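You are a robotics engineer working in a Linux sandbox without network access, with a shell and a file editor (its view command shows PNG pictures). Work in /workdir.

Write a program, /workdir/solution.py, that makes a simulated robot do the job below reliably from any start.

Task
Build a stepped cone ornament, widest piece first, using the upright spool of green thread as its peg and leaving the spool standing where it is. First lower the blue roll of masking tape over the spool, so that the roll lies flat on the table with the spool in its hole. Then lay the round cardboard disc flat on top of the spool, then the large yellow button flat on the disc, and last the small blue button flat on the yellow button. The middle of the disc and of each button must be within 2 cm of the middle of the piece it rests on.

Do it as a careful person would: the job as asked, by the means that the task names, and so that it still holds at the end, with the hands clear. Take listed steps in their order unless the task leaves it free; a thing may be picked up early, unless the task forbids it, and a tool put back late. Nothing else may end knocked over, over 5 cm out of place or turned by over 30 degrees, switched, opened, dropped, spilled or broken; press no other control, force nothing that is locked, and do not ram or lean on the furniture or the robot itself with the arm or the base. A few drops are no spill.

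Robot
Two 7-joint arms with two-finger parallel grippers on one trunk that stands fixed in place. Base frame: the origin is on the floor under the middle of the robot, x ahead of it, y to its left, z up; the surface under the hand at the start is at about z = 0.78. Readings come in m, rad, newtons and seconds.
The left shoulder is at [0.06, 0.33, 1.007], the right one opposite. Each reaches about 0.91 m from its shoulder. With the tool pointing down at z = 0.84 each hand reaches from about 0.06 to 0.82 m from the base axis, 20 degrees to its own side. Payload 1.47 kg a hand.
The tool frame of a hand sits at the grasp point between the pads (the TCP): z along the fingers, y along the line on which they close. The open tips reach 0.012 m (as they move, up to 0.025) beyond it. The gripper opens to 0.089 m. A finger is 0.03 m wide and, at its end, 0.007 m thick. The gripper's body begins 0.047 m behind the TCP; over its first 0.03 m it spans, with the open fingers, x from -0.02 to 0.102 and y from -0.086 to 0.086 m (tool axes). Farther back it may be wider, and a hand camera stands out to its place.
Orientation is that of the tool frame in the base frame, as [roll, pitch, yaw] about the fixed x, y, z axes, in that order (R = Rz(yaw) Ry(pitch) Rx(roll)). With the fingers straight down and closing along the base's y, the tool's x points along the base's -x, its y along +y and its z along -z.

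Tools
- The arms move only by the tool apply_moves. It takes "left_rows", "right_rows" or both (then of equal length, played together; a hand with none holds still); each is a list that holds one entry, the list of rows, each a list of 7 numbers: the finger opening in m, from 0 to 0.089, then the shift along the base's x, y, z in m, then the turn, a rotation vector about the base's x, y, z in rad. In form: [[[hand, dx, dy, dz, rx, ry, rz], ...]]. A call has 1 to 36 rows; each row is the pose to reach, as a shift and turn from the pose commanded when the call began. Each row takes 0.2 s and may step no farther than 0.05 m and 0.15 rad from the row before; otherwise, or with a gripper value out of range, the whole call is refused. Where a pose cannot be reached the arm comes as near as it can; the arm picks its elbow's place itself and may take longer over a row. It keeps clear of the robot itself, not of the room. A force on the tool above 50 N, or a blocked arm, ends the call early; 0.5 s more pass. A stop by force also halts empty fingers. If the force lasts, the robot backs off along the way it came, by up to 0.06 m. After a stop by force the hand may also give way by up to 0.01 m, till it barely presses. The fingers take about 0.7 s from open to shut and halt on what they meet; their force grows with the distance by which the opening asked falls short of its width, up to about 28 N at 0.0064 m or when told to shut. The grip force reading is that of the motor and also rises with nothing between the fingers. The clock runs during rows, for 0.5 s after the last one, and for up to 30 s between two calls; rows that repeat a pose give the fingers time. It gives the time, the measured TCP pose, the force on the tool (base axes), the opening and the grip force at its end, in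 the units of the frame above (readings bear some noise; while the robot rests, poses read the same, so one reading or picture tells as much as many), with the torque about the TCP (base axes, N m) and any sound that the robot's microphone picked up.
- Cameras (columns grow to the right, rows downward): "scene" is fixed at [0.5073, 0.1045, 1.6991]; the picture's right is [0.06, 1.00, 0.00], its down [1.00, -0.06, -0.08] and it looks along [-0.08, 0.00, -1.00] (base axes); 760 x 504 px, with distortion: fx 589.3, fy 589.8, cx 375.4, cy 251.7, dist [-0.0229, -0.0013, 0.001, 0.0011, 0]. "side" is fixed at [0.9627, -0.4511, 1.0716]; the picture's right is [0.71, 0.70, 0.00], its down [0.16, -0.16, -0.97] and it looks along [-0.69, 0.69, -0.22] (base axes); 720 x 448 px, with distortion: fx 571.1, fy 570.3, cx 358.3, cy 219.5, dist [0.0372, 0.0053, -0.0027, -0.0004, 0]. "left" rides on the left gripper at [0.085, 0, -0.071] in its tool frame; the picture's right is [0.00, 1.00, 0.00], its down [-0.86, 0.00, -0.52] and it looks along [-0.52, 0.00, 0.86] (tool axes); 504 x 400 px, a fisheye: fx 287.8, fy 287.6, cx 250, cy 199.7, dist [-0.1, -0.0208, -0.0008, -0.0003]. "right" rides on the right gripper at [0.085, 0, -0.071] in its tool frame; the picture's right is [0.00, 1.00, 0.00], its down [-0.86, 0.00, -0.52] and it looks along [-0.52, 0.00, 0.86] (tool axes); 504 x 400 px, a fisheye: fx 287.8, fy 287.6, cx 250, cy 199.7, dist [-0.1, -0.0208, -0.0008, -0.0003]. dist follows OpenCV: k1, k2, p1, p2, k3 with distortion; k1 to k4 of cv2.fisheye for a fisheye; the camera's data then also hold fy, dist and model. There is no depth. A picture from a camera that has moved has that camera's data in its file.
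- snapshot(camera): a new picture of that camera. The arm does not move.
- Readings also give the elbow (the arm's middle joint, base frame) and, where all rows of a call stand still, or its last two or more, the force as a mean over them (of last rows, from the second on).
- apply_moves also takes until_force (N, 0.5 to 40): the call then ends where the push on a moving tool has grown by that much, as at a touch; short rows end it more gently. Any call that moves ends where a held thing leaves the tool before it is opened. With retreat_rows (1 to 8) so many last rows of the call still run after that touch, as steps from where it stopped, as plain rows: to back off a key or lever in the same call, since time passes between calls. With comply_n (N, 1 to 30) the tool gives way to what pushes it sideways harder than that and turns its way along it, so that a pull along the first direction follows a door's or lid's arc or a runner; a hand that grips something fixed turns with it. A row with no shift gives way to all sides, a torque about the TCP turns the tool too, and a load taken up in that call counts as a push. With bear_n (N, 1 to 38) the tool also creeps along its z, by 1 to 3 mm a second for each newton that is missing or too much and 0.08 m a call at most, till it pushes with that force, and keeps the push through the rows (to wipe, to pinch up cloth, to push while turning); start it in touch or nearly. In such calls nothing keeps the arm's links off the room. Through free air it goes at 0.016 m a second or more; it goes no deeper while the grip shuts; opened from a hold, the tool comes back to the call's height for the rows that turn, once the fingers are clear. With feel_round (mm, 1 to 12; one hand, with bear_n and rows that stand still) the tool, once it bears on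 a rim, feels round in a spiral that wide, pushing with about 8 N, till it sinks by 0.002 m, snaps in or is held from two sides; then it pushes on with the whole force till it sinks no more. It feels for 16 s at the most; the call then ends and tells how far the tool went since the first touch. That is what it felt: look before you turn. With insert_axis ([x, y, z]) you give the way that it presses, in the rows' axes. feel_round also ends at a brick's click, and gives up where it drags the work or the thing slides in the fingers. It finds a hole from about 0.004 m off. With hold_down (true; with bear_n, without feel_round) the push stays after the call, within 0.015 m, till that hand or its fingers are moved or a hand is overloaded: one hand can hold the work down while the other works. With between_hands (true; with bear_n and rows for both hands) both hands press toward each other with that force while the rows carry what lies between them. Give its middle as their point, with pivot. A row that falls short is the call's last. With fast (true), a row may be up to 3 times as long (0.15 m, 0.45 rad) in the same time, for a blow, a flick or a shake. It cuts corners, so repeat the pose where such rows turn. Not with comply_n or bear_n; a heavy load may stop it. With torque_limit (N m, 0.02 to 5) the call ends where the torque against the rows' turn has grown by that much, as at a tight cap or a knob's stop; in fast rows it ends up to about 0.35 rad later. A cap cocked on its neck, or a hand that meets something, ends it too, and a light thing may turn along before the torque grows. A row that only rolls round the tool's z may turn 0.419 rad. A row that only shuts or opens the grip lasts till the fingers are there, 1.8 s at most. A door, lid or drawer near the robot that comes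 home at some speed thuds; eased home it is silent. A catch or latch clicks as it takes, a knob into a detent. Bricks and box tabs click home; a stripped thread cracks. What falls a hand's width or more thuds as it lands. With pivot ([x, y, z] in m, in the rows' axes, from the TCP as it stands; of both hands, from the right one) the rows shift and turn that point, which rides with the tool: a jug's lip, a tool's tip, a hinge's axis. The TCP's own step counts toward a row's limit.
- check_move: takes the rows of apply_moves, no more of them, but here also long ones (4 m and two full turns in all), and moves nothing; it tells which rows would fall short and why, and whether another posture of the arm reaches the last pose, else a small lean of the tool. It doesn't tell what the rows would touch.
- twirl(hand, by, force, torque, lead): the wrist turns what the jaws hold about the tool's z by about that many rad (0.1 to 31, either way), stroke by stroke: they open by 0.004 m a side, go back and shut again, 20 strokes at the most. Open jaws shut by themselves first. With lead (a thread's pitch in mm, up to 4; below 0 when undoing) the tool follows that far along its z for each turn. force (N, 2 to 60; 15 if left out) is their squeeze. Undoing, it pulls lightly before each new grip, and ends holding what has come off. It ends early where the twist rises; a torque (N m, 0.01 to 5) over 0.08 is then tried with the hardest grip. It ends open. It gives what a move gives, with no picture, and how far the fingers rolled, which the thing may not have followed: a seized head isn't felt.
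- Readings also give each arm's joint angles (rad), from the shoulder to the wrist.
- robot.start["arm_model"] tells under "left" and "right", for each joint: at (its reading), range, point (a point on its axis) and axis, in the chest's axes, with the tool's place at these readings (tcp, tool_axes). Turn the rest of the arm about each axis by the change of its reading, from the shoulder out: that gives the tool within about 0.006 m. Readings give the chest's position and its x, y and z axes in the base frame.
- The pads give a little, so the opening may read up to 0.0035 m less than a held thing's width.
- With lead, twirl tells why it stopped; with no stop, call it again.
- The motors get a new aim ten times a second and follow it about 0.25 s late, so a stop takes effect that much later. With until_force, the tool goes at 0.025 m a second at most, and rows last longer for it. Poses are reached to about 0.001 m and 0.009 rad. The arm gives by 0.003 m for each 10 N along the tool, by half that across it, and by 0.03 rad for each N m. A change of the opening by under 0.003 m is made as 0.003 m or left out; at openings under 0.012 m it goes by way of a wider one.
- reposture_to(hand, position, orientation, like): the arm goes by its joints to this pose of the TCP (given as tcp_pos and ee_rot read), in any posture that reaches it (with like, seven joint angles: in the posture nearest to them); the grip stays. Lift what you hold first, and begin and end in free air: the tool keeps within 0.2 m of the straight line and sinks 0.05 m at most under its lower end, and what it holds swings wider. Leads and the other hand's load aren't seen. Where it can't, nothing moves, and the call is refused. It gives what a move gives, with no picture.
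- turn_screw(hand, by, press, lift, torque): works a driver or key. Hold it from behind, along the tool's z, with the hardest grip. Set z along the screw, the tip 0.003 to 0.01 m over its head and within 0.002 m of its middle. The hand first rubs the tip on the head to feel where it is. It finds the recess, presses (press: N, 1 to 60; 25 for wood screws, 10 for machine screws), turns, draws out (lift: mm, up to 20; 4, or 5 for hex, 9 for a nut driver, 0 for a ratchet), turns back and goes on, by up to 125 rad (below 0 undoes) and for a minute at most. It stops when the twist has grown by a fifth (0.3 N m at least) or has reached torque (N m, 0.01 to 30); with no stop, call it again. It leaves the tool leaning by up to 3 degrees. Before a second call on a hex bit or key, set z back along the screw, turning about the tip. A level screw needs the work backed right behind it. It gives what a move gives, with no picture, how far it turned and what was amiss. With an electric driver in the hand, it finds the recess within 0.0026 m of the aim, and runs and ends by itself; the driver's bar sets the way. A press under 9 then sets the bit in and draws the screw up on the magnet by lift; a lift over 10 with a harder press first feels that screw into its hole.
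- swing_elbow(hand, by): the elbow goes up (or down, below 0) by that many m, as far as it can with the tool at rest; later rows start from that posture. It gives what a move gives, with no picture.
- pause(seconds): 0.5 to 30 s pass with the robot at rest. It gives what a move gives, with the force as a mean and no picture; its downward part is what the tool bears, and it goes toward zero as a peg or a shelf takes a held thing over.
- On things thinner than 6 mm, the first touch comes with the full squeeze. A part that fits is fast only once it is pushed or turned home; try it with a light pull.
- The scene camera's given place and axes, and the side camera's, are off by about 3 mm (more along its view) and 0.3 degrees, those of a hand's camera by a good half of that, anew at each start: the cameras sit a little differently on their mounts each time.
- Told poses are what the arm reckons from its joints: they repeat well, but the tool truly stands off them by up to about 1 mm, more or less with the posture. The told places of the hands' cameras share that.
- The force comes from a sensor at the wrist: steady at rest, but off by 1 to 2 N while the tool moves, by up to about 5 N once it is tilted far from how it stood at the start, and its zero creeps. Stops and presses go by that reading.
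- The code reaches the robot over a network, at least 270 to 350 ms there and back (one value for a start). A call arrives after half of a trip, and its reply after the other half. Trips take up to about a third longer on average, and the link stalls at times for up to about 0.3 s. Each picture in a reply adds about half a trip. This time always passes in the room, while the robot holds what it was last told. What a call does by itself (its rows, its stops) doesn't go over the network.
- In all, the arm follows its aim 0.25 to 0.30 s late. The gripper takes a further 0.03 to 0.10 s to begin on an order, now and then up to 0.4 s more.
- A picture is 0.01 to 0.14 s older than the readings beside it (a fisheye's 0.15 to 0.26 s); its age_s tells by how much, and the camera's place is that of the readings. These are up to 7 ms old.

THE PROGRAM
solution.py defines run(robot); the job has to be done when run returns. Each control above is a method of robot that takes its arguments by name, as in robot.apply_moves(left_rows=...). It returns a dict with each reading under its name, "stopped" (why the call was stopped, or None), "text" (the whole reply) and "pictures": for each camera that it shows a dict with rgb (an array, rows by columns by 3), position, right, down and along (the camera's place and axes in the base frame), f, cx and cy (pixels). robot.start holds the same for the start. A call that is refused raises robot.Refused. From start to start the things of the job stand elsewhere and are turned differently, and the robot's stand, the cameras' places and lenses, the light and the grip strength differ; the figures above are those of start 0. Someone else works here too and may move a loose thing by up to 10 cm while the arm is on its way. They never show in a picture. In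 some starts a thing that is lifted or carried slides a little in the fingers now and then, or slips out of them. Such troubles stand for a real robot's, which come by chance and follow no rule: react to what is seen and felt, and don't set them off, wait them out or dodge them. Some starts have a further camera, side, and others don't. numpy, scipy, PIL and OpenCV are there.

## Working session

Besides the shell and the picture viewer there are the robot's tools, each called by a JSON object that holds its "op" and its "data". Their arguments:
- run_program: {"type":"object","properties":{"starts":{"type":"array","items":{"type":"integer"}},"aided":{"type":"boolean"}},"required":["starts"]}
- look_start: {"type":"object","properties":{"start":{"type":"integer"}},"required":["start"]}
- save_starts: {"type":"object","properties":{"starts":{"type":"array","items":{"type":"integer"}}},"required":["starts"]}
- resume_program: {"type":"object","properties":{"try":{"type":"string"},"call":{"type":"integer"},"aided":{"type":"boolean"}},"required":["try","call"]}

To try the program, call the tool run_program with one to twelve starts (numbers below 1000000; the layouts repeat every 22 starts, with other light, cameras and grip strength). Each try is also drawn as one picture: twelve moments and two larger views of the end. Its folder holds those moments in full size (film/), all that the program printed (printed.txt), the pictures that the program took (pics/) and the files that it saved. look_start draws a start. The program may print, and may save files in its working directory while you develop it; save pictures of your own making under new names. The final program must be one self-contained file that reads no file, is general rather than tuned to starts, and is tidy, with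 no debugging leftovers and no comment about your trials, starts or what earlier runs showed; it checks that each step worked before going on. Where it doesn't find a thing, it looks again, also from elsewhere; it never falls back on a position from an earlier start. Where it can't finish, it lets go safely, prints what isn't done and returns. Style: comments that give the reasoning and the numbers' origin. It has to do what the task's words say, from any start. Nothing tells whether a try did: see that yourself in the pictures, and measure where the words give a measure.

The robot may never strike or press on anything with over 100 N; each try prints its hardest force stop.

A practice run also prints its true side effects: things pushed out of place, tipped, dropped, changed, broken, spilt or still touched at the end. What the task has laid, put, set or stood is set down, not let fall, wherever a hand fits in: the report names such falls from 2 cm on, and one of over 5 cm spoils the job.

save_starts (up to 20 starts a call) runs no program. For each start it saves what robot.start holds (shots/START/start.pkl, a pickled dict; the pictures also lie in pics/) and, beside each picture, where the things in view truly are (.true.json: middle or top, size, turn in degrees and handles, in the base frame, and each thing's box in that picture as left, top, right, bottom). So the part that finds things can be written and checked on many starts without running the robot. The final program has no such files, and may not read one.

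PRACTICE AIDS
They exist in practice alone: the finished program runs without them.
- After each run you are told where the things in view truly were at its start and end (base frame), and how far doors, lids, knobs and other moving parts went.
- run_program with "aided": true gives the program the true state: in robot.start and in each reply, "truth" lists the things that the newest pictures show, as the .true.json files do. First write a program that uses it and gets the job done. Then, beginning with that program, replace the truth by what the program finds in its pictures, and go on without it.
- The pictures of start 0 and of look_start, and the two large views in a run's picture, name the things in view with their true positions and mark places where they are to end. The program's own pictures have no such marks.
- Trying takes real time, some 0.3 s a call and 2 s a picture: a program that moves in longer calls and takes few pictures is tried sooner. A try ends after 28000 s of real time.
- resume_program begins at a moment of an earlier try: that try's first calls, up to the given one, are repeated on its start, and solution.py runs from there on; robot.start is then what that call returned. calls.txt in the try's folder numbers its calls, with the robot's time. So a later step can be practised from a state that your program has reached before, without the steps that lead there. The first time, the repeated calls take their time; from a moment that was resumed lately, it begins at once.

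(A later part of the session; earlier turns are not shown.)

```bash
cd /workdir && sed -n 330,660p solution.py
```

```text
    def read(self, what):
        return self.reply[f"{self.side}_{what}"]

    def sync(self):
        """Takes the measured pose as the commanded one, as the robot does when it is stopped."""
        pos = np.array(self.read("tcp_pos"))
        _, pitch, yaw = self.read("ee_rot")
        # Of yaws a full turn apart take the one that the last joint shows, so as to turn off its stops.
        rough = self.azimuth(pos) + self.sign * self.read("joint angles")[6]
        self.pose = Pose(pos, yaw + 2 * np.pi * np.round((rough - yaw) / (2 * np.pi)), -pitch)
        self.axes = Rotation.from_euler("xyz", self.read("ee_rot"))

    def azimuth(self, point):
        return np.arctan2(point[1] - self.shoulder[1], point[0] - self.shoulder[0])

    def reaches(self, pose):
        """By the arm model the wrist is 0.247 behind the TCP and 0.076 off its axis, and gets 0.645
        from the shoulder. 11 mm of that are kept for corrections."""
        along = heading(pose.yaw) * np.sin(pose.lean) - UP * np.cos(pose.lean)
        wrist = pose.pos - 0.247 * along - self.shoulder
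        axial = wrist @ along
        return np.hypot(axial, np.linalg.norm(wrist - axial * along) - 0.076) < 0.634

    def drawn_in(self, pose):
        while not self.reaches(pose):
            pose = pose._replace(pos=pose.pos - 0.005 * heading(self.azimuth(pose.pos)))
        return pose

    def move(self, *poses, opening=None, step=0.04, until_force=None):
        """Goes straight from pose to pose. Returns True if until_force ended it at a touch.

        step is the length of a row, which takes 0.2 s; the robot allows 0.05 m and 0.15 rad.
        """
        if opening is not None:
            self.opening = opening
        path, last = [], self.pose
        for pose in poses:
            turn = np.hypot(pose.yaw - last.yaw, pose.lean - last.lean)
            n = int(np.ceil(max(1, np.linalg.norm(pose.pos - last.pos) / step, turn / 0.135)))
            path += [Pose(*(a + (b - a) * k / n for a, b in zip(last, pose))) for k in range(1, n + 1)]
            last = pose
        # 22 rows of at most 0.135 rad stay under half a turn, where a rotation vector is unique.
        for first in range(0, len(path), 22):
            if self.play(path[first:first + 22], until_force):
                return True
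        return False

    def play(self, path, until_force):
        rows = [np.r_[self.opening, pose.pos - self.pose.pos,
                      (tool_axes(pose.yaw, pose.lean) * self.axes.inv()).as_rotvec()].tolist()
                for pose in path]
        guard = {"until_force": until_force} if until_force else {}
        self.reply = self.robot.apply_moves(**{f"{self.side}_rows": [rows]}, **guard)
        self.pose, self.axes = path[-1], tool_axes(path[-1].yaw, path[-1].lean)
        stop = self.reply["stopped"] or ""
        touched = "as was asked" in stop
        if touched:  # guarded moves go straight down, so only the height has changed
            self.pose = self.pose._replace(pos=at_height(self.pose.pos, self.read("tcp_pos")[2]))
        elif stop or "out of reach" in self.reply["text"]:
            self.sync()
        # The force reading dips when a piece only slides; the fingers close in when it is gone.
        if self.held_width and ("held thing" in stop or self.read("grip_width") < self.held_width - 0.004):
            self.held_width = None
            raise Slipped
        if not touched and np.linalg.norm(self.pose.pos - path[-1].pos) > 0.003:
            raise Blocked
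        return touched

    def travel(self, pose, opening=WIDE):
        """Takes the empty hand up, across and down, well above the things on the table."""
        up, over = (self.drawn_in(raised(p, max(0, LOOK_Z - p.pos[2]))) for p in (self.pose, pose))
        self.move(up, over, pose, opening=opening)

    def park(self):
        """To the side: clear of the other arm and out of the fixed cameras' way."""
        rest = Pose(np.array([0.30, 0.48 * self.sign, 1.05]), 0.0, 0.0)
        if np.linalg.norm(self.pose.pos - rest.pos) > 0.01:
            self.travel(rest)

    def release(self):
        """Opens by 4 mm a side (the spool is close behind a finger in the roll) and lifts straight off."""
        if self.opening < self.read("grip_width") + 0.003:
            self.held_width = None
            self.move(raised(self.pose, 0.0015))  # a tip that still pressed on the stack would drag it along
            self.move(self.pose, opening=min(WIDE, self.read("grip_width") + 0.008))
        if self.pose.pos[2] < LOOK_Z - 0.02:
            slow = [raised(self.pose, by) for by in (0.004, 0.008, 0.014)]
            self.move(*slow, self.drawn_in(raised(self.pose, max(0.02, LOOK_Z - 0.03 - self.pose.pos[2]))),
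                      step=0.015)

    def let_go_safely(self):
        """Lowers whatever is held until it rests, then releases it."""
        if self.held_width:
            with suppress(Slipped, Blocked):
                self.move(raised(self.pose, TABLE_Z - self.pose.pos[2]), step=0.002, until_force=3)
        self.release()

    def calibrate(self, view):
        """Corrects the view's eye by where the camera really sits on the hand, up to 6 mm off.

        The open fingers are the target: two straight edges of each one's outline, as measured in
        the plane of the tips (tool x, y and the way out of the finger) for the nominal camera.
        """
        if self.read("grip_width") > WIDE - 0.001:
            edges = [(x, 0.046, 0.0, -1.0) for x in (-0.008, -0.002, 0.004)]
            edges += [(x, 0.0637 - 0.75 * x, 0.6, 0.8) for x in (0.003, 0.0055, 0.008)]
            edges = np.vstack([edges, np.multiply(edges, (1, -1, 1, -1))])
            axes = Rotation.from_euler("xyz", self.read("ee_rot"))
            points = self.read("tcp_pos") + axes.apply(np.insert(edges[:, :2], 2, tip_reach(WIDE), 1))
            outward = axes.apply(np.insert(edges[:, 2:], 2, 0, 1))
            steps = np.linspace(-0.005, 0.005, 101)
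            line = view.sample(points[:, None] + steps[:, None] * outward[:, None]).sum(2)
            rise = line[:, 10:] - line[:, :-10]
            gap = steps[5 + rise.argmax(1)]
            pull = leverage(view, points, outward, axes.apply(UP))
            error = np.linalg.lstsq(pull, -gap, rcond=None)[0]
            if abs(gap + pull @ error).max() < 0.0006:  # else the background has confused an edge
                self.mount_errors.append(axes.inv().apply(error))
        if self.mount_errors:
            view.eye = view.eye + self.axes.apply(np.median(self.mount_errors, 0))


# ---------------------------------------------------------------------------------------- gripping

# The fingers' openings before the grip, on the piece, and as ordered. The roll is too wide for the
# hand and is taken by its wall. The others are pinched across: they are stiff enough for that, and
# an order 8 mm under the width gives the full squeeze and shows plainly when the piece is gone.
Jaws = namedtuple("Jaws", "before width order")
JAWS = {ROLL: Jaws(0.034, 0.020, 0.0), DISC: Jaws(0.070, 0.060, 0.052),
        YELLOW: Jaws(0.032, 0.022, 0.014), BLUE: Jaws(0.032, 0.022, 0.014)}
# ahead, left, up: where the TCP is from the middle of the piece's underside, along the hand's yaw.
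Grip = namedtuple("Grip", "arm lean ahead left up")
Plan = namedtuple("Plan", "cost grip shift pick place")


def grips(arm, piece):
    """The ways to hold the piece, each with its cost and the piece's shift along the pads."""
    width = JAWS[piece].width
    for lean in np.radians(np.arange(0, 22, 3)):
        if piece is ROLL:
            # The tips go to 6 mm over the table, leaving 19 mm of wall between the pads. The flat pads
            # bear at radius 35 and 56 mm; 1 mm more keeps the inner finger farther from the spool.
            for left in (0.0465, -0.0465):
                yield 3 * lean, 0.0, Grip(arm, lean, -PAD * np.sin(lean), left, 0.006 + tip_drop(width, lean))
            continue
        # A 4 mm rim is only caught with the tips brushing the surface, and a leaning pad gets that low
        # only near its rear corner. Other shifts let the pads keep off a neighbour.
        usual = min(0.010, 0.06 * lean)
        for shift in (usual, usual - 0.003, usual + 0.002) if lean else (0.0, 0.006, -0.006, 0.011, -0.011):
            ahead = shift * np.cos(lean) - (tip_reach(width) - 0.002) * np.sin(lean)
            yield (3 * lean + 20 * abs(shift - usual), shift,
                   Grip(arm, lean, ahead, 0.0, tip_drop(width, lean) - 0.0002))


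def grip_pose(grip, spot, yaw):
    """The hand's pose when the middle of the held piece's underside is at spot."""
    offset = grip.ahead * heading(yaw) + grip.left * heading(yaw + np.pi / 2) + grip.up * UP
    return Pose(spot + offset, yaw, grip.lean)


def footprint(piece, pose):
    """Points of the patches that the two fingers sweep; a finger with its backing is 14 mm thick."""
    jaws = JAWS[piece]
    across = np.linspace(jaws.width / 2, jaws.before / 2 + 0.014, 3)
    along = np.linspace(-PAD, PAD, 3) + tip_reach(jaws.width) * np.sin(pose.lean)
    points = (along[:, None, None] * heading(pose.yaw)
              + np.r_[across, -across][:, None] * heading(pose.yaw + np.pi / 2))
    return pose.pos + points.reshape(-1, 3)


# ----------------------------------------------------------------------------------------- the job

class Job:
    def __init__(self, robot):
        self.robot = robot
        self.arms = [Arm(robot, "left"), Arm(robot, "right")]
        self.table_colours = {}
        for camera, picture in robot.start["pictures"].items():
            view = View(picture)
            self.table_colours[camera] = view.table_colour
            for arm in self.arms:
                if arm.side == camera:
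                    arm.calibrate(view)
        self.at = {}  # the record: a Sighting for each piece
        self.misses = {piece: [] for piece in BASE}  # plans that failed since the piece was last held
        self.room = None
        self.near_edge = np.inf  # the least x at which a piece has been seen lying on the table
        self.moves_left = 30  # four do the job; taking it all apart and rebuilding takes about ten

    # What the record says

    def is_sure(self, piece):
        return piece in self.at and self.at[piece].quality > 0

    def record(self, piece, seen):
        self.at[piece] = seen
        self.near_edge = min(self.near_edge, seen.centre[0] - piece.radius)

    def doubt(self, piece):
        self.at[piece] = self.at[piece]._replace(quality=0.0)

    def foot(self, piece):
        return self.at[piece].centre[2] - piece.height / 2

    def top(self, piece):
        return self.at[piece].centre[2] + piece.height / 2

    def seat(self, piece):
        """Where the middle of the piece's underside belongs."""
        return at_height(self.at[BASE[piece]].centre, TABLE_Z if piece is ROLL else self.top(BASE[piece]))

    def is_placed(self, piece):
        if not (self.is_sure(piece) and self.is_sure(BASE[piece]) and is_level(self.at[piece])):
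            return False
        if piece is ROLL:
            allowed = ROLL_HOLE - SPOOL.radius + 0.003  # the spool is anywhere in the hole
        elif piece is BLUE or any(BASE[other] is piece for other in self.lying_over(piece)):
            allowed = 0.015  # the task's 20 mm, less the error in measuring
        else:
            allowed = SPOOL.radius / 2  # the next piece will press on it, and only the spool bears that
        seat = self.seat(piece)
        return abs(self.foot(piece) - seat[2]) < 0.003 and apart(self.at[piece].centre, seat) < allowed

    def not_done(self):
        """The pieces from the first one on that is not in its place."""
        pieces = list(BASE)
        while pieces and self.is_placed(pieces[0]):
            pieces.pop(0)
        return pieces

    def lying_over(self, piece):
        """The pieces that are above this one and overlap it, the highest first."""
        centre = self.at[piece].centre
        over = [other for other in self.at
                if other not in (piece, SPOOL) and self.foot(other) > centre[2]
                and apart(self.at[other].centre, centre) < other.radius + piece.radius - 0.002]
        return sorted(over, key=self.top, reverse=True)

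    def gaps(self, piece, points, z):
        """The room between the points and each other piece that stands higher than z."""
        gaps = {}
        for other, seen in self.at.items():
            if other is not piece and self.top(other) > z + 0.002:
                distance = apart(points, seen.centre)
                gap = distance - other.radius
                gaps[other] = np.maximum(gap, ROLL_HOLE - distance) if other is ROLL else gap
        return gaps

    def is_screened(self, piece, centre, eye):
        """True if a taller piece stands between a camera and this piece."""
        ray = centre + np.linspace(0, 0.5, 21)[:, None] * (eye - centre)
        return any(gap < 0.003 for point in ray for gap in self.gaps(piece, point, point[2]).values())

    def room_at(self, points):
        """The distance to the nearest thing that is no part of the job."""
        corner, cell, room = self.room
        index = np.clip(np.round((points - corner)[..., :2] / cell).astype(int), 0, np.subtract(room.shape, 1))
        return room[index[..., 0], index[..., 1]]

    # Looking

    def picture(self, camera):
        return View(self.robot.snapshot(camera=camera)["pictures"][camera], self.table_colours[camera])

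    def hand_picture(self, arm):
        view = self.picture(arm.side)
        arm.calibrate(view)
        return view

    def use(self, arm):
        for other in self.arms:
            if other is not arm:
                other.park()

    def arm_for(self, point):
        """The arm that best reaches both the point and the spool, else the one nearer the point."""
        spool = self.at[SPOOL].centre if SPOOL in self.at else point
        arm = min(self.arms, key=lambda a: max(apart(a.shoulder, point), apart(a.shoulder, spool)))
        if apart(arm.shoulder, point) < 0.78:  # its reach with the greatest lean
            return arm
        return min(self.arms, key=lambda a: apart(a.shoulder, point))

    def look_over(self, point, turn=0.0, z=LOOK_Z):
        arm = self.arm_for(point)
        self.use(arm)
        pose = Pose(at_height(point, z), arm.azimuth(point) + turn, 0.0)
        while not (arm.reaches(pose) or turn or pose.lean > 0.25):
            pose = pose._replace(lean=pose.lean + 0.05)
        with suppress(Blocked):  # a picture from a little short of there does as well
            arm.travel(arm.drawn_in(pose))
        return self.hand_picture(arm)

    def sight(self, view, piece, middle, half):
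        """The best level sighting: on the table, or on one of the pieces that come before it."""
        found = level_sightings(view, piece, TABLE_Z, middle, half)
        for base in PIECES[:PIECES.index(piece)]:
            if piece is not ROLL and base in self.at:
                centre = self.at[base].centre
                hole = ROLL_HOLE - 0.4 * piece.radius if base is ROLL else 0.0  # farther in, it would tip
                found += [seen for seen in level_sightings(view, piece, self.top(base), centre, base.radius)
                          if hole <= apart(seen.centre, centre) < base.radius]
        best = best_of(found)
        # Of sightings on one line of sight the highest is right: what it rests on would hide the others.
        ray = (best.centre - view.eye) / np.linalg.norm(best.centre - view.eye)
        alike = [seen for seen in found if seen.quality > 0.6 * best.quality
                 and np.linalg.norm(np.cross(seen.centre - best.centre, ray)) < 0.004]
        highest = max(alike, key=lambda seen: (round(seen.centre[2], 4), seen.quality), default=best)
        return highest._replace(quality=best.quality)

    def recheck(self, view, piece, least=FAINT):
        """Measures the piece anew where the record has it. False if it is not there."""
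        known = self.at[piece]
        # Starting from the record also finds a tilted piece, and the blue button in front of the roll.
        found = [] if piece is SPOOL else [fit([view], piece, known.centre, known.normal)]
        if is_level(known):
            found += level_sightings(view, piece, self.foot(piece), known.centre, 0.008)
        seen = best_of(seen for seen in found if apart(seen.centre, known.centre) < 0.008)
        if seen.quality > PARTLY and self.is_sure(piece):
            self.at[piece] = seen
        return seen.quality > least

    def note(self, view, middle):
        """Updates the record from a close view, far enough round middle to cover a shift of 10 cm."""
        unseen = []
        for piece in PIECES:
            seen = self.sight(view, piece, middle, 0.13)
            below = piece in self.at and apart(self.at[piece].centre, middle) < 0.06
            if seen.quality > CLEAR:
                # A slanting view is the less exact, so it counts only if it brings news.
                if below or not self.is_sure(piece) or apart(seen.centre, self.at[piece].centre) > 0.008:
                    self.record(piece, seen)
```

```bash
cd /workdir && sed -n 660,980p solution.py
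```

```text
                    self.record(piece, seen)
            elif below and piece is not SPOOL:  # a fallen piece may hide it; it is checked before use
                unseen.append(piece)
        for piece in unseen:
            hidden = any(other.radius >= piece.radius for other in self.lying_over(piece))
            if not hidden and not self.recheck(view, piece, PARTLY):
                self.doubt(piece)

    def survey(self):
        """First guesses for the pieces, and a map of the free table, from the fixed overhead camera."""
        self.use(None)
        view = self.picture("scene")
        cell = 0.004
        points = grid(AREA_MIDDLE, np.add(AREA_HALF, 0.06), TABLE_Z, cell)
        taken = ~has_colour(view.sample(points), "white")
        for piece in PIECES:
            seen = best_of(level_sightings(view, piece, TABLE_Z, AREA_MIDDLE, AREA_HALF))
            if seen.quality > CLEAR:
                self.record(piece, seen._replace(quality=0.0))
                # The record follows the pieces, so they are left off the map; tall ones look wider.
                taken &= apart(points, seen.centre) > piece.radius + 0.006 + piece.height / 2
        taken = cv2.morphologyEx(taken.astype(np.uint8), cv2.MORPH_OPEN, np.ones((2, 2)))  # drop specks
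        self.room = points[0, 0], cell, cell * cv2.distanceTransform(1 - taken, cv2.DIST_L2, 5)

    def wide_views(self):
        """Ever more pictures of the whole area: the fixed cameras, then the hands from high up."""
        self.use(None)
        for camera in ("scene", "side"):
            if camera in self.table_colours:
                yield self.picture(camera)
        for x, y in ((0.6, 0.2), (0.35, 0.2), (0.6, -0.2), (0.35, -0.2)):
            yield self.look_over(np.array([x, y, TABLE_Z]), z=TABLE_Z + 0.25)

    def guesses(self, piece):
        if piece in self.at:
            yield self.at[piece].centre
        for view in self.wide_views():
            seen = self.sight(view, piece, AREA_MIDDLE, AREA_HALF)
            if seen.quality > PARTLY:
                yield seen.centre

    def examine(self, piece, guess):
        """Looks closely, from up to three sides, until the piece is seen clearly."""
        if piece in self.at:
            self.doubt(piece)
        # After two misses the piece may not be lying as level as a single view suggests.
        thorough = len(self.misses.get(piece, ())) >= 2
        views = []
        for turn in (0.0, 1.0, -1.0):
            views.append(self.look_over(guess, turn))
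            self.note(views[-1], guess)
            if self.is_sure(piece) and not thorough:
                return True
        if piece is not SPOOL:
            seen = leaning_sighting(views, piece, guess)
            if seen.quality > (self.at[piece].quality if self.is_sure(piece) else PARTLY):
                self.at[piece] = seen
        return self.is_sure(piece)

    def find(self, piece):
        """Finds the piece anew with a hand's camera: where it was last, or failing that, anywhere."""
        tried = []
        for guess in self.guesses(piece):
            if all(apart(guess, other) > 0.03 for other in tried):
                if self.examine(piece, guess):
                    return True
                tried.append(guess)
        self.at.pop(piece, None)
        return False

    # Planning

    def best_pose(self, piece, grip, spot, yaws=None, avoid=()):
        """(cost, pose) for holding the piece at spot with the fingers as clear as can be, or None."""
        azimuth, options = grip.arm.azimuth(spot), []
        for yaw in azimuth + np.radians(np.arange(-90, 91, 15)) if yaws is None else yaws:
            pose = grip_pose(grip, spot, yaw)
            if grip.arm.reaches(raised(pose, CARRY_Z - spot[2])):
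                points = footprint(piece, pose)
                # 12 mm from the pieces is ample. The map is up to 12 mm off, so it gets 25 mm.
                cost = sum(100 * max(0, 0.012 - gap.min()) for gap in self.gaps(piece, points, spot[2]).values())
                cost += 30 * max(0, 0.025 - self.room_at(points).min()) + 0.15 * abs(yaw - azimuth)
                options.append((cost + 0.15 * sum(abs(yaw - other) < 0.4 for other in avoid), pose))
        return min(options, key=lambda option: option[0], default=None)

    def plan(self, piece, goal):
        """The best arm and grip that serve both where the piece is and at goal; None if there is none.

        The costs only rank the choices: room for the fingers counts most, then an upright hand, then
        a straight wrist and a way that has not just failed.
        """
        seen, misses, plans = self.at[piece], self.misses[piece], []
        for arm in self.arms:
            source, yaws = at_height(seen.centre, self.foot(piece)), None
            if not is_level(seen):  # close along its one level diameter, a little under the middle
                source[2] = max(TABLE_Z, source[2] - 0.003)
                turn = np.arctan2(seen.normal[1], seen.normal[0]) - arm.azimuth(source)
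                yaws = [arm.azimuth(source) + (turn + np.pi / 2) % np.pi - np.pi / 2]
            for cost, shift, grip in grips(arm, piece):
                pick = self.best_pose(piece, grip, source, yaws, [miss.pick.yaw for miss in misses])
                place = pick and self.best_pose(piece, grip, goal)
                if place:
                    cost += pick[0] + place[0] + 0.1 * sum(miss.shift == shift for miss in misses)
                    cost += 0.1 * (arm is not self.arm_for(source))
                    # The roll had best trail the hand, for it is to reach the spool hand first.
                    cost += 0.1 * (grip.left * (source - goal) @ heading(place[1].yaw + np.pi / 2) > 0)
                    plans.append(Plan(cost, grip, shift, pick[1], place[1]))
        return min(plans, key=lambda plan: plan.cost, default=None)

    def hindrance(self, piece, plan):
        """A piece that has to go before this one can be taken: one on top, or under the fingers."""
        over = self.lying_over(piece)
        if over:
            return over[0]
        gaps = self.gaps(piece, footprint(piece, plan.pick), plan.pick.pos[2] - plan.grip.up)
        near = sorted((other for other in gaps if other is not SPOOL and gaps[other].min() < 0.012),
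                      key=lambda other: gaps[other].min())
        return near[0] if near and min(gap.min() for gap in gaps.values()) < 0 else None

    def free_spot(self, piece, arm):
        """A bare place near the piece, off the stack, that this arm and the spool's arm both reach."""
        points = grid(AREA_MIDDLE, (0.22, 0.4), TABLE_Z, 0.01).reshape(-1, 3)
        spool = self.at[SPOOL].centre
        # The floor can look like the table, so the table is trusted only as far as pieces have lain on it.
        room = np.min([self.room_at(points), points[:, 0] - self.near_edge, apart(points, spool) - ROLL.radius,
                       *self.gaps(piece, points, TABLE_Z).values()], 0)
        cost = apart(points, self.at[piece].centre) + 20 * np.maximum(0, piece.radius + 0.045 - room)
        for reacher in (arm, self.arm_for(spool)):  # an upright hand gets 0.70 from its shoulder
            cost += 50 * np.maximum(0, apart(points, reacher.shoulder) - 0.68)
        return points[cost.argmin()]

    # Handling

    def pick(self, piece, plan):
        """Grips the piece. False if it is no longer there or the fingers did not get it."""
        arm, pose, jaws, known = plan.grip.arm, plan.pick, JAWS[piece], self.at[piece]
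        self.use(arm)
        arm.travel(raised(pose, CARRY_Z + plan.grip.up - pose.pos[2]), opening=jaws.before)
        hover = raised(pose, piece.height + 0.012 + piece.radius * np.linalg.norm(known.normal[:2]))
        if hover.pos[2] < arm.pose.pos[2] and arm.move(hover, step=0.005, until_force=4):
            return False
        view = self.hand_picture(arm)
        if not (self.recheck(view, piece) or self.is_screened(piece, known.centre, view.eye)):
            return False
        pose = pose._replace(pos=pose.pos + at_height(self.at[piece].centre - known.centre, 0))
        arm.move(pose._replace(pos=at_height(pose.pos, arm.pose.pos[2])))
        if piece is ROLL:
            if arm.move(pose, step=0.004, until_force=4):
                return False
        else:
            # Feel for the surface. The tips advance as they close, so they meet it under the grip pose.
            # Above the roll a touch would tip the disc, so there the known height has to do.
            touch = raised(pose, tip_drop(jaws.before, pose.lean) - tip_drop(jaws.width, pose.lean))
            depth = 0.003 if self.foot(piece) < TABLE_Z + ROLL.height + 0.005 else -0.0005
            arm.move(raised(touch, 0.006), step=0.005, until_force=4)
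            touched = arm.move(raised(touch, -depth), step=0.001, until_force=2)
            higher = arm.pose.pos[2] - touch.pos[2] if touched else 0.0005
            if higher > 0.003:  # the tips stand on a piece
                return False
            arm.move(raised(pose, higher))
        arm.move(arm.pose, opening=jaws.order)
        if abs(arm.read("grip_width") - jaws.width) > 0.004:  # more than the pads' give of 3.5 mm
            return False
        arm.held_width = arm.read("grip_width")
        return True

    def lower(self, piece, grip, pose, hang):
        """Lowers the piece from just above pose. True if it came to rest on something about there."""
        arm = grip.arm
        near = raised(pose, 0.008 + hang)
        if arm.pose.pos[2] > near.pos[2] + 0.001:
            arm.move(near, step=0.005, until_force=3)
        # 2 N is just above the sensor's error in motion; more presses a sagging or tilted piece level.
        force = 5 if piece is ROLL or hang > 0.003 else 2
        touched = arm.move(raised(pose, -0.004), step=0.001, until_force=force)
        return touched and arm.pose.pos[2] < pose.pos[2] + 0.012 + hang

    def lay_on_stack(self, piece, plan):
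        """Stops beside the stack to check the base, then sets the piece on it. False if that fails."""
        grip, base, goal = plan.grip, BASE[piece], self.seat(piece)
        arm, yaw = grip.arm, plan.place.yaw
        # The roll comes hand first, since it may sag on its far side; the others from where they are.
        side = -np.sign(grip.left) or np.copysign(1, (arm.pose.pos - goal) @ heading(yaw + np.pi / 2))
        distance = ROLL.radius + min(piece.radius, DISC.radius) + 0.01
        # From 120 degrees off the yaw, neither the fingers nor the piece hide the base. Glare depends
        # on the angle, so a second one is tried before the base is taken to have been moved.
        for angle in np.radians([120, 90]):
            beside = at_height(goal + distance * heading(yaw + side * angle), CARRY_Z)
            self.carry(grip, arm.drawn_in(grip_pose(grip, beside, yaw)))
            if self.recheck(self.hand_picture(arm), base):
                pose = grip_pose(grip, self.seat(piece), yaw)
                arm.move(raised(pose, CARRY_Z - TABLE_Z if piece is ROLL else 0.008), step=0.025)
                if self.lower(piece, grip, pose, 0.0):
                    return True
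                break
        self.doubt(base)
        return False

    def carry(self, grip, pose):
        """Lifts the piece straight up, gently at first, to the height of pose and takes it there."""
        arm = grip.arm
        rise = pose.pos[2] - arm.pose.pos[2]
        up = arm.drawn_in(raised(arm.pose, rise))
        arm.move(*[raised(arm.pose, by) for by in (0.004, 0.012) if by < rise], up, up, pose, step=0.03)

    def lay_on_table(self, piece, grip, spot, hang):
        option = self.best_pose(piece, grip, spot)
        if option is None:
            return False
        self.carry(grip, grip.arm.drawn_in(raised(option[1], CARRY_Z - TABLE_Z + hang)))
        return self.lower(piece, grip, option[1], hang)

    def transfer(self, piece, plan, spot=None):
        """Takes the piece to its place in the stack, or to spot on the table. True if it was set down.

        If the stack turns out not to be as recorded, the piece goes to a free spot instead.
        """
        self.moves_left -= 1
        if self.moves_left < 0:
            raise GiveUp(f"the {piece.name} would not stay in the hand or in its place")
        grip, arm, done = plan.grip, plan.grip.arm, False
        hang = piece.radius * np.linalg.norm(self.at[piece].normal[:2])  # of a tilted piece's low edge
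        self.misses[piece].append(plan)
        try:
            if self.pick(piece, plan):
                self.misses[piece].clear()
                done = self.lay_on_stack(piece, plan) if spot is None else self.lay_on_table(piece, grip, spot, hang)
                done = done or self.lay_on_table(piece, grip, self.free_spot(piece, arm), hang)
        except Slipped:
            print(f"The {piece.name} slipped out of the fingers.")
        except Blocked:
            print(f"The {arm.side} arm was held up.")
        if self.misses[piece]:
            self.doubt(piece)
        else:  # wherever it has got to, it is to be looked for under the hand
            under = arm.pose.pos - grip_pose(grip, np.zeros(3), arm.pose.yaw).pos
            self.at[piece] = Sighting(0.0, at_height(under, (under[2] if done else TABLE_Z) + piece.height / 2), UP)
        if done:
            arm.release()
        else:
            arm.let_go_safely()
        return done

    def put_aside(self, piece, waiting=()):
        """Lays a piece that has just been found level on a free spot, after whatever hinders that."""
        done = False
        while not done:
            spot = self.free_spot(piece, self.arm_for(self.at[piece].centre))
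            plan = self.plan(piece, spot)
            if plan is None:
                raise GiveUp(f"the {piece.name} is out of reach")
            other = self.hindrance(piece, plan)
            if other is None or other in waiting:
                done = self.transfer(piece, plan, spot)
            elif self.find(other):
                self.put_aside(other, (*waiting, piece))
            if not self.find(piece):
                return

    def advance(self, piece):
        """Does the next thing toward getting a piece that has just been found into its place."""
        seat = self.seat(piece)
        in_the_way = [other for other in PIECES[PIECES.index(piece) + 1:]
                      if other in self.at and self.top(other) > seat[2] + 0.001
                      and apart(self.at[other].centre, seat) < piece.radius + other.radius + 0.01]
        plan = self.plan(piece, seat) if is_level(self.at[piece]) else None
        if in_the_way:
            if self.find(in_the_way[0]):
                self.put_aside(in_the_way[0])
        elif plan is None or self.hindrance(piece, plan):
            self.put_aside(piece)  # from there it lies level and free, for the spool's arm
        else:
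            self.transfer(piece, plan)

    def build(self):
        self.survey()
        opened_for = None
        for _ in range(100):  # moves_left ends it sooner, unless looks alone go round in a circle
            if not self.is_sure(SPOOL) and not self.find(SPOOL):
                raise GiveUp("the spool can't be found standing upright")
            if not self.not_done():
                return
            piece = self.not_done()[0]
            found = self.find(piece)
            if self.not_done()[:1] != [piece]:
                continue  # the look has shown that it is in place, or that an earlier piece is not
            if found:
                if piece is opened_for:
                    opened_for = None
                self.advance(piece)
            elif piece in (YELLOW, BLUE) and piece is not opened_for and self.find(ROLL):
                opened_for = piece  # the one place that no camera sees is in the roll, under the disc
                self.put_aside(ROLL)
                self.examine(piece, self.at[SPOOL].centre)
            else:
                raise GiveUp(f"the {piece.name} can't be found")
        raise GiveUp("the stack doesn't stay as it is built")


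def run(robot):
    job = Job(robot)
    try:
        job.build()
        print("The ornament is built.")
    except (GiveUp, Blocked, robot.Refused) as trouble:
        print(f"Stopped, as {str(trouble) or 'an arm is held up'}.",
              "Not in place:", ", ".join(piece.name for piece in job.not_done()))
    for arm in job.arms:
        try:
            arm.let_go_safely()
            arm.park()
        except (Blocked, robot.Refused):
            print(f"The {arm.side} arm could not be parked.")
```

{"op": "run_program", "data": {"starts": [220,221,222,223,224,225,226,227,228,229,230]}}

```text
start 220: the program ran to its end; ended at 170 s after 100 calls; force stops 0; side effects: none; picture: runs/024_start220/film.png
truly, at the start (base frame, m): masking tape middle [0.491, 0.235, 0.792], turned -13.0 degrees; marble table top [0.785, 0.0, 0.78], turned -90.0 degrees; cardboard disc middle [0.618, -0.011, 0.782], turned -43.0 degrees; thread spool middle [0.637, 0.121, 0.801], turned -90.0 degrees; button middle [0.515, -0.016, 0.782], turned 139.0 degrees; button middle [0.456, 0.027, 0.782], turned 109.0 degrees; wide blue brush middle [0.665, 0.37, 0.786], turned -88.0 degrees; button middle [0.695, -0.262, 0.782], turned -90.0 degrees; thin red brush middle [0.7, 0.36, 0.783], turned -82.0 degrees; button middle [0.678, -0.335, 0.782], turned 51.0 degrees; red paint pot middle [0.78, 0.27, 0.802], turned -90.0 degrees; button middle [0.669, -0.372, 0.782], turned 98.0 degrees
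truly, at the end (base frame, m): masking tape middle [0.637, 0.12, 0.792], turned -22.0 degrees; marble table top [0.785, 0.0, 0.78], turned -90.0 degrees; cardboard disc middle [0.638, 0.12, 0.825], turned -31.0 degrees; thread spool middle [0.637, 0.121, 0.801], turned -90.0 degrees; button middle [0.638, 0.12, 0.829], turned 158.0 degrees; button middle [0.636, 0.118, 0.832], turned 133.0 degrees
The blue button slipped out of the fingers.
The blue button slipped out of the fingers.
The ornament is built.

start 221: the program ran to its end; ended at 160 s after 87 calls; force stops 0; side effects: none; picture: runs/024_start221/film.png
truly, at the start (base frame, m): masking tape middle [0.433, 0.328, 0.792], turned -83.0 degrees; marble table top [0.785, 0.0, 0.78], turned -90.0 degrees; cardboard disc middle [0.451, -0.145, 0.782], turned -17.0 degrees; thread spool middle [0.76, 0.175, 0.801], turned -90.0 degrees; button middle [0.592, -0.172, 0.782], turned 23.0 degrees; button middle [0.47, 0.012, 0.782], turned 109.0 degrees; button middle [0.695, -0.262, 0.782], turned -90.0 degrees; wide blue brush middle [0.665, 0.37, 0.786], turned -88.0 degrees; button middle [0.678, -0.335, 0.782], turned 51.0 degrees; button middle [0.669, -0.372, 0.782], turned 98.0 degrees; thin red brush middle [0.7, 0.36, 0.783], turned -82.0 degrees; red paint pot middle [0.78, 0.27, 0.802], turned -90.0 degrees
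truly, at the end (base frame, m): masking tape middle [0.761, 0.173, 0.792], turned -126.0 degrees; marble table top [0.785, 0.0, 0.78], turned -90.0 degrees; cardboard disc middle [0.76, 0.174, 0.825], turned 21.0 degrees; thread spool middle [0.76, 0.175, 0.801], turned -90.0 degrees; button middle [0.76, 0.174, 0.829], turned 54.0 degrees; button middle [0.76, 0.173, 0.832], turned 135.0 degrees
truly, parts that move: glue gun trigger turns from 0 (shut) to 24 (open) degrees: -0 at the start, -0 to -0 on the way, -0 at the end; loaded hot glue stick slides from 0 (shut) to 46 (open) mm: 0 at the start, 0 to 0 on the way, 0 at the end
The ornament is built.

start 222: the program ran to its end; ended at 618 s after 338 calls; force stops 0; side effects: none; picture: runs/024_start222/film.png
truly, at the start (base frame, m): masking tape middle [0.535, 0.201, 0.792], turned -71.0 degrees; marble table top [0.785, -0.05, 0.78], turned -90.0 degrees; cardboard disc middle [0.568, -0.156, 0.782], turned 69.0 degrees; thread spool middle [0.675, 0.065, 0.801], turned -90.0 degrees; button middle [0.652, -0.151, 0.782], turned -82.0 degrees; button middle [0.462, -0.064, 0.782], turned -140.0 degrees; wide blue brush middle [0.665, 0.32, 0.786], turned -88.0 degrees; thin red brush middle [0.7, 0.31, 0.783], turned -82.0 degrees; red paint pot middle [0.78, 0.22, 0.802], turned -90.0 degrees
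truly, at the end (base frame, m): masking tape middle [0.677, 0.063, 0.792], turned -78.0 degrees; marble table top [0.785, -0.05, 0.78], turned -90.0 degrees; cardboard disc middle [0.676, 0.064, 0.825], turned 94.0 degrees; thread spool middle [0.675, 0.065, 0.801], turned -90.0 degrees; button middle [0.676, 0.065, 0.829], turned -49.0 degrees; button middle [0.676, 0.066, 0.832], turned -90.0 degrees
truly, parts that move: glue gun trigger turns from 0 (shut) to 24 (open) degrees: -0 at the start, -0 to -0 on the way, -0 at the end; loaded hot glue stick slides from 0 (shut) to 46 (open) mm: 0 at the start, 0 to 0 on the way, 0 at the end
The yellow button slipped out of the fingers.
The cardboard disc slipped out of the fingers.
The yellow button slipped out of the fingers.
The yellow button slipped out of the fingers.
The ornament is built.

start 223: the program ran to its end; ended at 176 s after 97 calls; force stops 0; side effects: none; picture: runs/024_start223/film.png
truly, at the start (base frame, m): masking tape middle [0.391, 0.291, 0.792], turned 112.0 degrees; marble table top [0.735, 0.0, 0.78], turned -90.0 degrees; cardboard disc middle [0.375, -0.078, 0.782], turned 124.0 degrees; thread spool middle [0.608, 0.075, 0.801], turned -90.0 degrees; button middle [0.446, 0.041, 0.782], turned -175.0 degrees; button middle [0.479, 0.072, 0.782], turned -133.0 degrees; wide blue brush middle [0.615, 0.37, 0.786], turned -88.0 degrees; thin red brush middle [0.65, 0.36, 0.783], turned -82.0 degrees; button middle [0.645, -0.262, 0.782], turned -90.0 degrees
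truly, at the end (base frame, m): masking tape middle [0.609, 0.075, 0.792], turned 127.0 degrees; marble table top [0.735, 0.0, 0.78], turned -90.0 degrees; cardboard disc middle [0.61, 0.075, 0.825], turned 151.0 degrees; thread spool middle [0.608, 0.075, 0.801], turned -90.0 degrees; button middle [0.611, 0.075, 0.829], turned 178.0 degrees; button middle [0.612, 0.076, 0.832], turned -127.0 degrees; crayon middle [0.615, -0.47, 0.784], turned -90.0 degrees; eraser middle [0.62, -0.57, 0.786], turned -90.0 degrees; wide blue brush middle [0.615, 0.37, 0.786], turned -88.0 degrees; button middle [0.619, -0.372, 0.782], turned 98.0 degrees; button middle [0.628, -0.335, 0.782], turned 51.0 degrees
The ornament is built.

start 224: the program ran to its end; ended at 179 s after 91 calls; force stops 0; side effects: none; picture: runs/024_start224/film.png
truly, at the start (base frame, m): masking tape middle [0.493, 0.233, 0.792], turned -91.0 degrees; marble table top [0.785, 0.0, 0.78], turned -90.0 degrees; cardboard disc middle [0.449, -0.106, 0.782], turned -164.0 degrees; thread spool middle [0.546, 0.07, 0.801], turned -90.0 degrees; button middle [0.505, -0.224, 0.782], turned 164.0 degrees; button middle [0.582, -0.021, 0.782], turned -113.0 degrees; button middle [0.695, -0.262, 0.782], turned -90.0 degrees; button middle [0.678, -0.335, 0.782], turned 51.0 degrees; button middle [0.669, -0.372, 0.782], turned 98.0 degrees; wide blue brush middle [0.665, 0.37, 0.786], turned -88.0 degrees; thin red brush middle [0.7, 0.36, 0.783], turned -82.0 degrees; crayon middle [0.665, -0.47, 0.784], turned -90.0 degrees
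truly, at the end (base frame, m): masking tape middle [0.548, 0.07, 0.792], turned -108.0 degrees; marble table top [0.785, 0.0, 0.78], turned -90.0 degrees; cardboard disc middle [0.546, 0.069, 0.825], turned -144.0 degrees; thread spool middle [0.546, 0.07, 0.801], turned -90.0 degrees; button middle [0.546, 0.071, 0.829], turned -169.0 degrees; button middle [0.543, 0.071, 0.832], turned -148.0 degrees
The ornament is built.

start 225: the program ran to its end; ended at 154 s after 87 calls; force stops 0; side effects: none; picture: runs/024_start225/film.png
truly, at the start (base frame, m): masking tape middle [0.297, 0.158, 0.792], turned 77.0 degrees; marble table top [0.635, -0.15, 0.78], turned -90.0 degrees; cardboard disc middle [0.273, -0.165, 0.782], turned -49.0 degrees; thread spool middle [0.588, -0.129, 0.801], turned -90.0 degrees; button middle [0.383, -0.145, 0.782], turned 167.0 degrees; button middle [0.404, -0.066, 0.782], turned -23.0 degrees; wide blue brush middle [0.515, 0.22, 0.786], turned -88.0 degrees; red paint pot middle [0.63, 0.12, 0.802], turned -90.0 degrees; thin red brush middle [0.55, 0.21, 0.783], turned -82.0 degrees; red paint cap middle [0.665, 0.175, 0.785], turned -90.0 degrees; button middle [0.545, -0.412, 0.782], turned -90.0 degrees; brush water glass middle [0.65, 0.3, 0.826], turned -90.0 degrees; button middle [0.528, -0.485, 0.782], turned 51.0 degrees; button middle [0.519, -0.522, 0.782], turned 98.0 degrees; plywood base middle [0.78, 0.18, 0.783], turned -95.0 degrees; sponge middle [0.56, 0.42, 0.796]
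truly, at the end (base frame, m): masking tape middle [0.589, -0.13, 0.792], turned 35.0 degrees; marble table top [0.635, -0.15, 0.78], turned -90.0 degrees; cardboard disc middle [0.589, -0.129, 0.825], turned -66.0 degrees; thread spool middle [0.588, -0.129, 0.801], turned -90.0 degrees; button middle [0.59, -0.13, 0.829], turned 157.0 degrees; button middle [0.592, -0.131, 0.832], turned -39.0 degrees; button middle [0.519, -0.522, 0.782], turned 98.0 degrees; button middle [0.528, -0.485, 0.782], turned 51.0 degrees; crayon middle [0.515, -0.62, 0.784], turned -90.0 degrees; sponge middle [0.56, 0.42, 0.796]; button middle [0.545, -0.412, 0.782], turned -90.0 degrees; sanding block middle [0.56, 0.56, 0.795], turned -90.0 degrees; hot glue gun middle [0.62, -0.62, 0.832], turned 90.0 degrees; drip tile middle [0.62, -0.495, 0.783], turned -82.0 degrees; glue gun trigger middle [0.62, -0.614, 0.815], turned to -0.0 degrees (shut 0.0, open 24.0); eraser middle [0.52, -0.72, 0.786], turned -90.0 degrees
truly, parts that move: loaded hot glue stick slides from 0 (shut) to 46 (open) mm: 0 at the start, 0 to 0 on the way, 0 at the end; glue gun trigger turns from 0 (shut) to 24 (open) degrees: -0 at the start, -0 to -0 on the way, -0 at the end
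The ornament is built.

start 226: the program ran to its end; ended at 187 s after 109 calls; force stops 0; side effects: none; picture: runs/024_start226/film.png
truly, at the start (base frame, m): masking tape middle [0.543, 0.223, 0.792], turned -25.0 degrees; marble table top [0.785, -0.1, 0.78], turned -90.0 degrees; cardboard disc middle [0.459, -0.231, 0.782], turned 0.0 degrees; thread spool middle [0.672, -0.141, 0.801], turned -90.0 degrees; button middle [0.613, -0.248, 0.782], turned 1.0 degrees; button middle [0.527, -0.041, 0.782], turned 132.0 degrees; button middle [0.695, -0.362, 0.782], turned -90.0 degrees; button middle [0.678, -0.435, 0.782], turned 51.0 degrees; button middle [0.669, -0.472, 0.782], turned 98.0 degrees; wide blue brush middle [0.665, 0.27, 0.786], turned -88.0 degrees
truly, at the end (base frame, m): masking tape middle [0.673, -0.143, 0.792], turned -52.0 degrees; marble table top [0.785, -0.1, 0.78], turned -90.0 degrees; cardboard disc middle [0.674, -0.141, 0.825], turned 8.0 degrees; thread spool middle [0.672, -0.141, 0.801], turned -90.0 degrees; button middle [0.674, -0.14, 0.829], turned 11.0 degrees; button middle [0.677, -0.141, 0.832], turned 119.0 degrees
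truly, parts that move: glue gun trigger turns from 0 (shut) to 24 (open) degrees: -0 at the start, -0 to -0 on the way, -0 at the end; loaded hot glue stick slides from 0 (shut) to 46 (open) mm: 0 at the start, 0 to 0 on the way, 0 at the end
The cardboard disc slipped out of the fingers.
The ornament is built.

start 227: the program ran to its end; ended at 149 s after 86 calls; force stops 0; side effects: none; picture: runs/024_start227/film.png
truly, at the start (base frame, m): masking tape middle [0.449, 0.134, 0.792], turned 77.0 degrees; marble table top [0.785, 0.0, 0.78], turned -90.0 degrees; cardboard disc middle [0.563, -0.118, 0.782], turned 51.0 degrees; thread spool middle [0.648, 0.073, 0.801], turned -90.0 degrees; button middle [0.568, -0.029, 0.782], turned -109.0 degrees; button middle [0.478, 0.006, 0.782], turned -64.0 degrees; wide blue brush middle [0.665, 0.37, 0.786], turned -88.0 degrees; thin red brush middle [0.7, 0.36, 0.783], turned -82.0 degrees; button middle [0.695, -0.262, 0.782], turned -90.0 degrees; red paint pot middle [0.78, 0.27, 0.802], turned -90.0 degrees; button middle [0.678, -0.335, 0.782], turned 51.0 degrees; button middle [0.669, -0.372, 0.782], turned 98.0 degrees; red paint cap middle [0.815, 0.325, 0.785], turned -90.0 degrees; brush water glass middle [0.8, 0.45, 0.826], turned -90.0 degrees; sponge middle [0.71, 0.57, 0.796]
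truly, at the end (base frame, m): masking tape middle [0.649, 0.074, 0.792], turned 80.0 degrees; marble table top [0.785, 0.0, 0.78], turned -90.0 degrees; cardboard disc middle [0.65, 0.072, 0.825], turned 69.0 degrees; thread spool middle [0.648, 0.073, 0.801], turned -90.0 degrees; button middle [0.651, 0.074, 0.829], turned -98.0 degrees; button middle [0.651, 0.075, 0.832], turned -34.0 degrees
truly, parts that move: glue gun trigger turns from 0 (shut) to 24 (open) degrees: -0 at the start, -0 to -0 on the way, -0 at the end; loaded hot glue stick slides from 0 (shut) to 46 (open) mm: 0 at the start, 0 to 0 on the way, 0 at the end
The blue button slipped out of the fingers.
The ornament is built.

start 228: the program ran to its end; ended at 190 s after 93 calls; force stops 0; side effects: none; picture: runs/024_start228/film.png
truly, at the start (base frame, m): masking tape middle [0.499, 0.19, 0.792], turned -87.0 degrees; marble table top [0.735, -0.05, 0.78], turned -90.0 degrees; cardboard disc middle [0.451, -0.162, 0.782], turned 78.0 degrees; thread spool middle [0.545, 0.034, 0.801], turned -90.0 degrees; button middle [0.501, -0.218, 0.782], turned -56.0 degrees; button middle [0.506, -0.05, 0.782], turned 157.0 degrees; button middle [0.645, -0.312, 0.782], turned -90.0 degrees; button middle [0.628, -0.385, 0.782], turned 51.0 degrees; button middle [0.619, -0.422, 0.782], turned 98.0 degrees; drip tile middle [0.72, -0.395, 0.783], turned -82.0 degrees; crayon middle [0.615, -0.52, 0.784], turned -90.0 degrees; hot glue gun middle [0.72, -0.52, 0.832], turned 90.0 degrees; glue gun trigger middle [0.72, -0.514, 0.815], turned to -0.0 degrees (shut 0.0, open 24.0); loaded hot glue stick middle [0.72, -0.567, 0.884], slid to 0.0 (shut 0.0,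 open 0.046); cardboard base middle [0.83, -0.39, 0.782], turned -86.0 degrees; wide blue brush middle [0.615, 0.32, 0.786], turned -88.0 degrees
truly, at the end (base frame, m): masking tape middle [0.544, 0.034, 0.792], turned -130.0 degrees; marble table top [0.735, -0.05, 0.78], turned -90.0 degrees; cardboard disc middle [0.545, 0.034, 0.825], turned 92.0 degrees; thread spool middle [0.545, 0.034, 0.801], turned -90.0 degrees; button middle [0.544, 0.035, 0.829], turned -34.0 degrees; button middle [0.544, 0.037, 0.832], turned 146.0 degrees; button middle [0.628, -0.385, 0.782], turned 51.0 degrees; eraser middle [0.62, -0.62, 0.786], turned -90.0 degrees; sponge middle [0.66, 0.52, 0.796]; wide blue brush middle [0.615, 0.32, 0.786], turned -88.0 degrees
truly, parts that move: glue gun trigger turns from 0 (shut) to 24 (open) degrees: -0 at the start, -0 to -0 on the way, -0 at the end; loaded hot glue stick slides from 0 (shut) to 46 (open) mm: 0 at the start, 0 to 0 on the way, 0 at the end
The ornament is built.

start 229: the program ran to its end; ended at 158 s after 95 calls; force stops 0; side effects: none; picture: runs/024_start229/film.png
truly, at the start (base frame, m): masking tape middle [0.494, 0.127, 0.792], turned 111.0 degrees; marble table top [0.785, 0.0, 0.78], turned -90.0 degrees; cardboard disc middle [0.497, -0.104, 0.782], turned -64.0 degrees; thread spool middle [0.651, -0.034, 0.801], turned -90.0 degrees; button middle [0.564, -0.203, 0.782], turned 88.0 degrees; button middle [0.544, 0.034, 0.782], turned -134.0 degrees; button middle [0.695, -0.262, 0.782], turned -90.0 degrees; button middle [0.678, -0.335, 0.782], turned 51.0 degrees; button middle [0.669, -0.372, 0.782], turned 98.0 degrees; crayon middle [0.665, -0.47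, 0.784], turned -90.0 degrees; drip tile middle [0.77, -0.345, 0.783], turned -82.0 degrees; hot glue gun middle [0.77, -0.47, 0.832], turned 90.0 degrees; glue gun trigger middle [0.77, -0.464, 0.815], turned to -0.0 degrees (shut 0.0, open 24.0); loaded hot glue stick middle [0.77, -0.517, 0.884], slid to 0.0 (shut 0.0, open 0.046); wide blue brush middle [0.665, 0.37, 0.786], turned -88.0 degrees; eraser middle [0.67, -0.57, 0.786], turned -90.0 degrees
truly, at the end (base frame, m): masking tape middle [0.654, -0.034, 0.792], turned 120.0 degrees; marble table top [0.785, 0.0, 0.78], turned -90.0 degrees; cardboard disc middle [0.653, -0.034, 0.825], turned -65.0 degrees; thread spool middle [0.651, -0.034, 0.801], turned -90.0 degrees; button middle [0.652, -0.032, 0.829], turned 102.0 degrees; button middle [0.653, -0.034, 0.832], turned -145.0 degrees
truly, parts that move: glue gun trigger turns from 0 (shut) to 24 (open) degrees: -0 at the start, -0 to -0 on the way, -0 at the end; loaded hot glue stick slides from 0 (shut) to 46 (open) mm: 0 at the start, 0 to 0 on the way, 0 at the end
The ornament is built.

start 230: the program ran to its end; ended at 169 s after 95 calls; force stops 0; side effects: none; picture: runs/024_start230/film.png
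truly, at the start (base frame, m): masking tape middle [0.596, 0.021, 0.792], turned 150.0 degrees; marble table top [0.785, 0.05, 0.78], turned -90.0 degrees; cardboard disc middle [0.469, -0.005, 0.782], turned -76.0 degrees; thread spool middle [0.593, 0.136, 0.801], turned -90.0 degrees; button middle [0.413, 0.003, 0.782], turned -118.0 degrees; button middle [0.426, 0.079, 0.782], turned -125.0 degrees; wide blue brush middle [0.665, 0.42, 0.786], turned -88.0 degrees; thin red brush middle [0.7, 0.41, 0.783], turned -82.0 degrees; button middle [0.695, -0.212, 0.782], turned -90.0 degrees; button middle [0.678, -0.285, 0.782], turned 51.0 degrees; red paint pot middle [0.78, 0.32, 0.802], turned -90.0 degrees; button middle [0.669, -0.322, 0.782], turned 98.0 degrees; red paint cap middle [0.815, 0.375, 0.785], turned -90.0 degrees; brush water glass middle [0.8, 0.5, 0.826], turned -90.0 degrees; crayon middle [0.665, -0.42, 0.784], turned -90.0 degrees; sponge middle [0.71, 0.62, 0.796]
truly, at the end (base frame, m): masking tape middle [0.592, 0.137, 0.792], turned -165.0 degrees; marble table top [0.785, 0.05, 0.78], turned -90.0 degrees; cardboard disc middle [0.595, 0.136, 0.825], turned -56.0 degrees; thread spool middle [0.593, 0.136, 0.801], turned -90.0 degrees; button middle [0.596, 0.136, 0.829], turned -96.0 degrees; button middle [0.596, 0.138, 0.832], turned -111.0 degrees
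The ornament is built.
```

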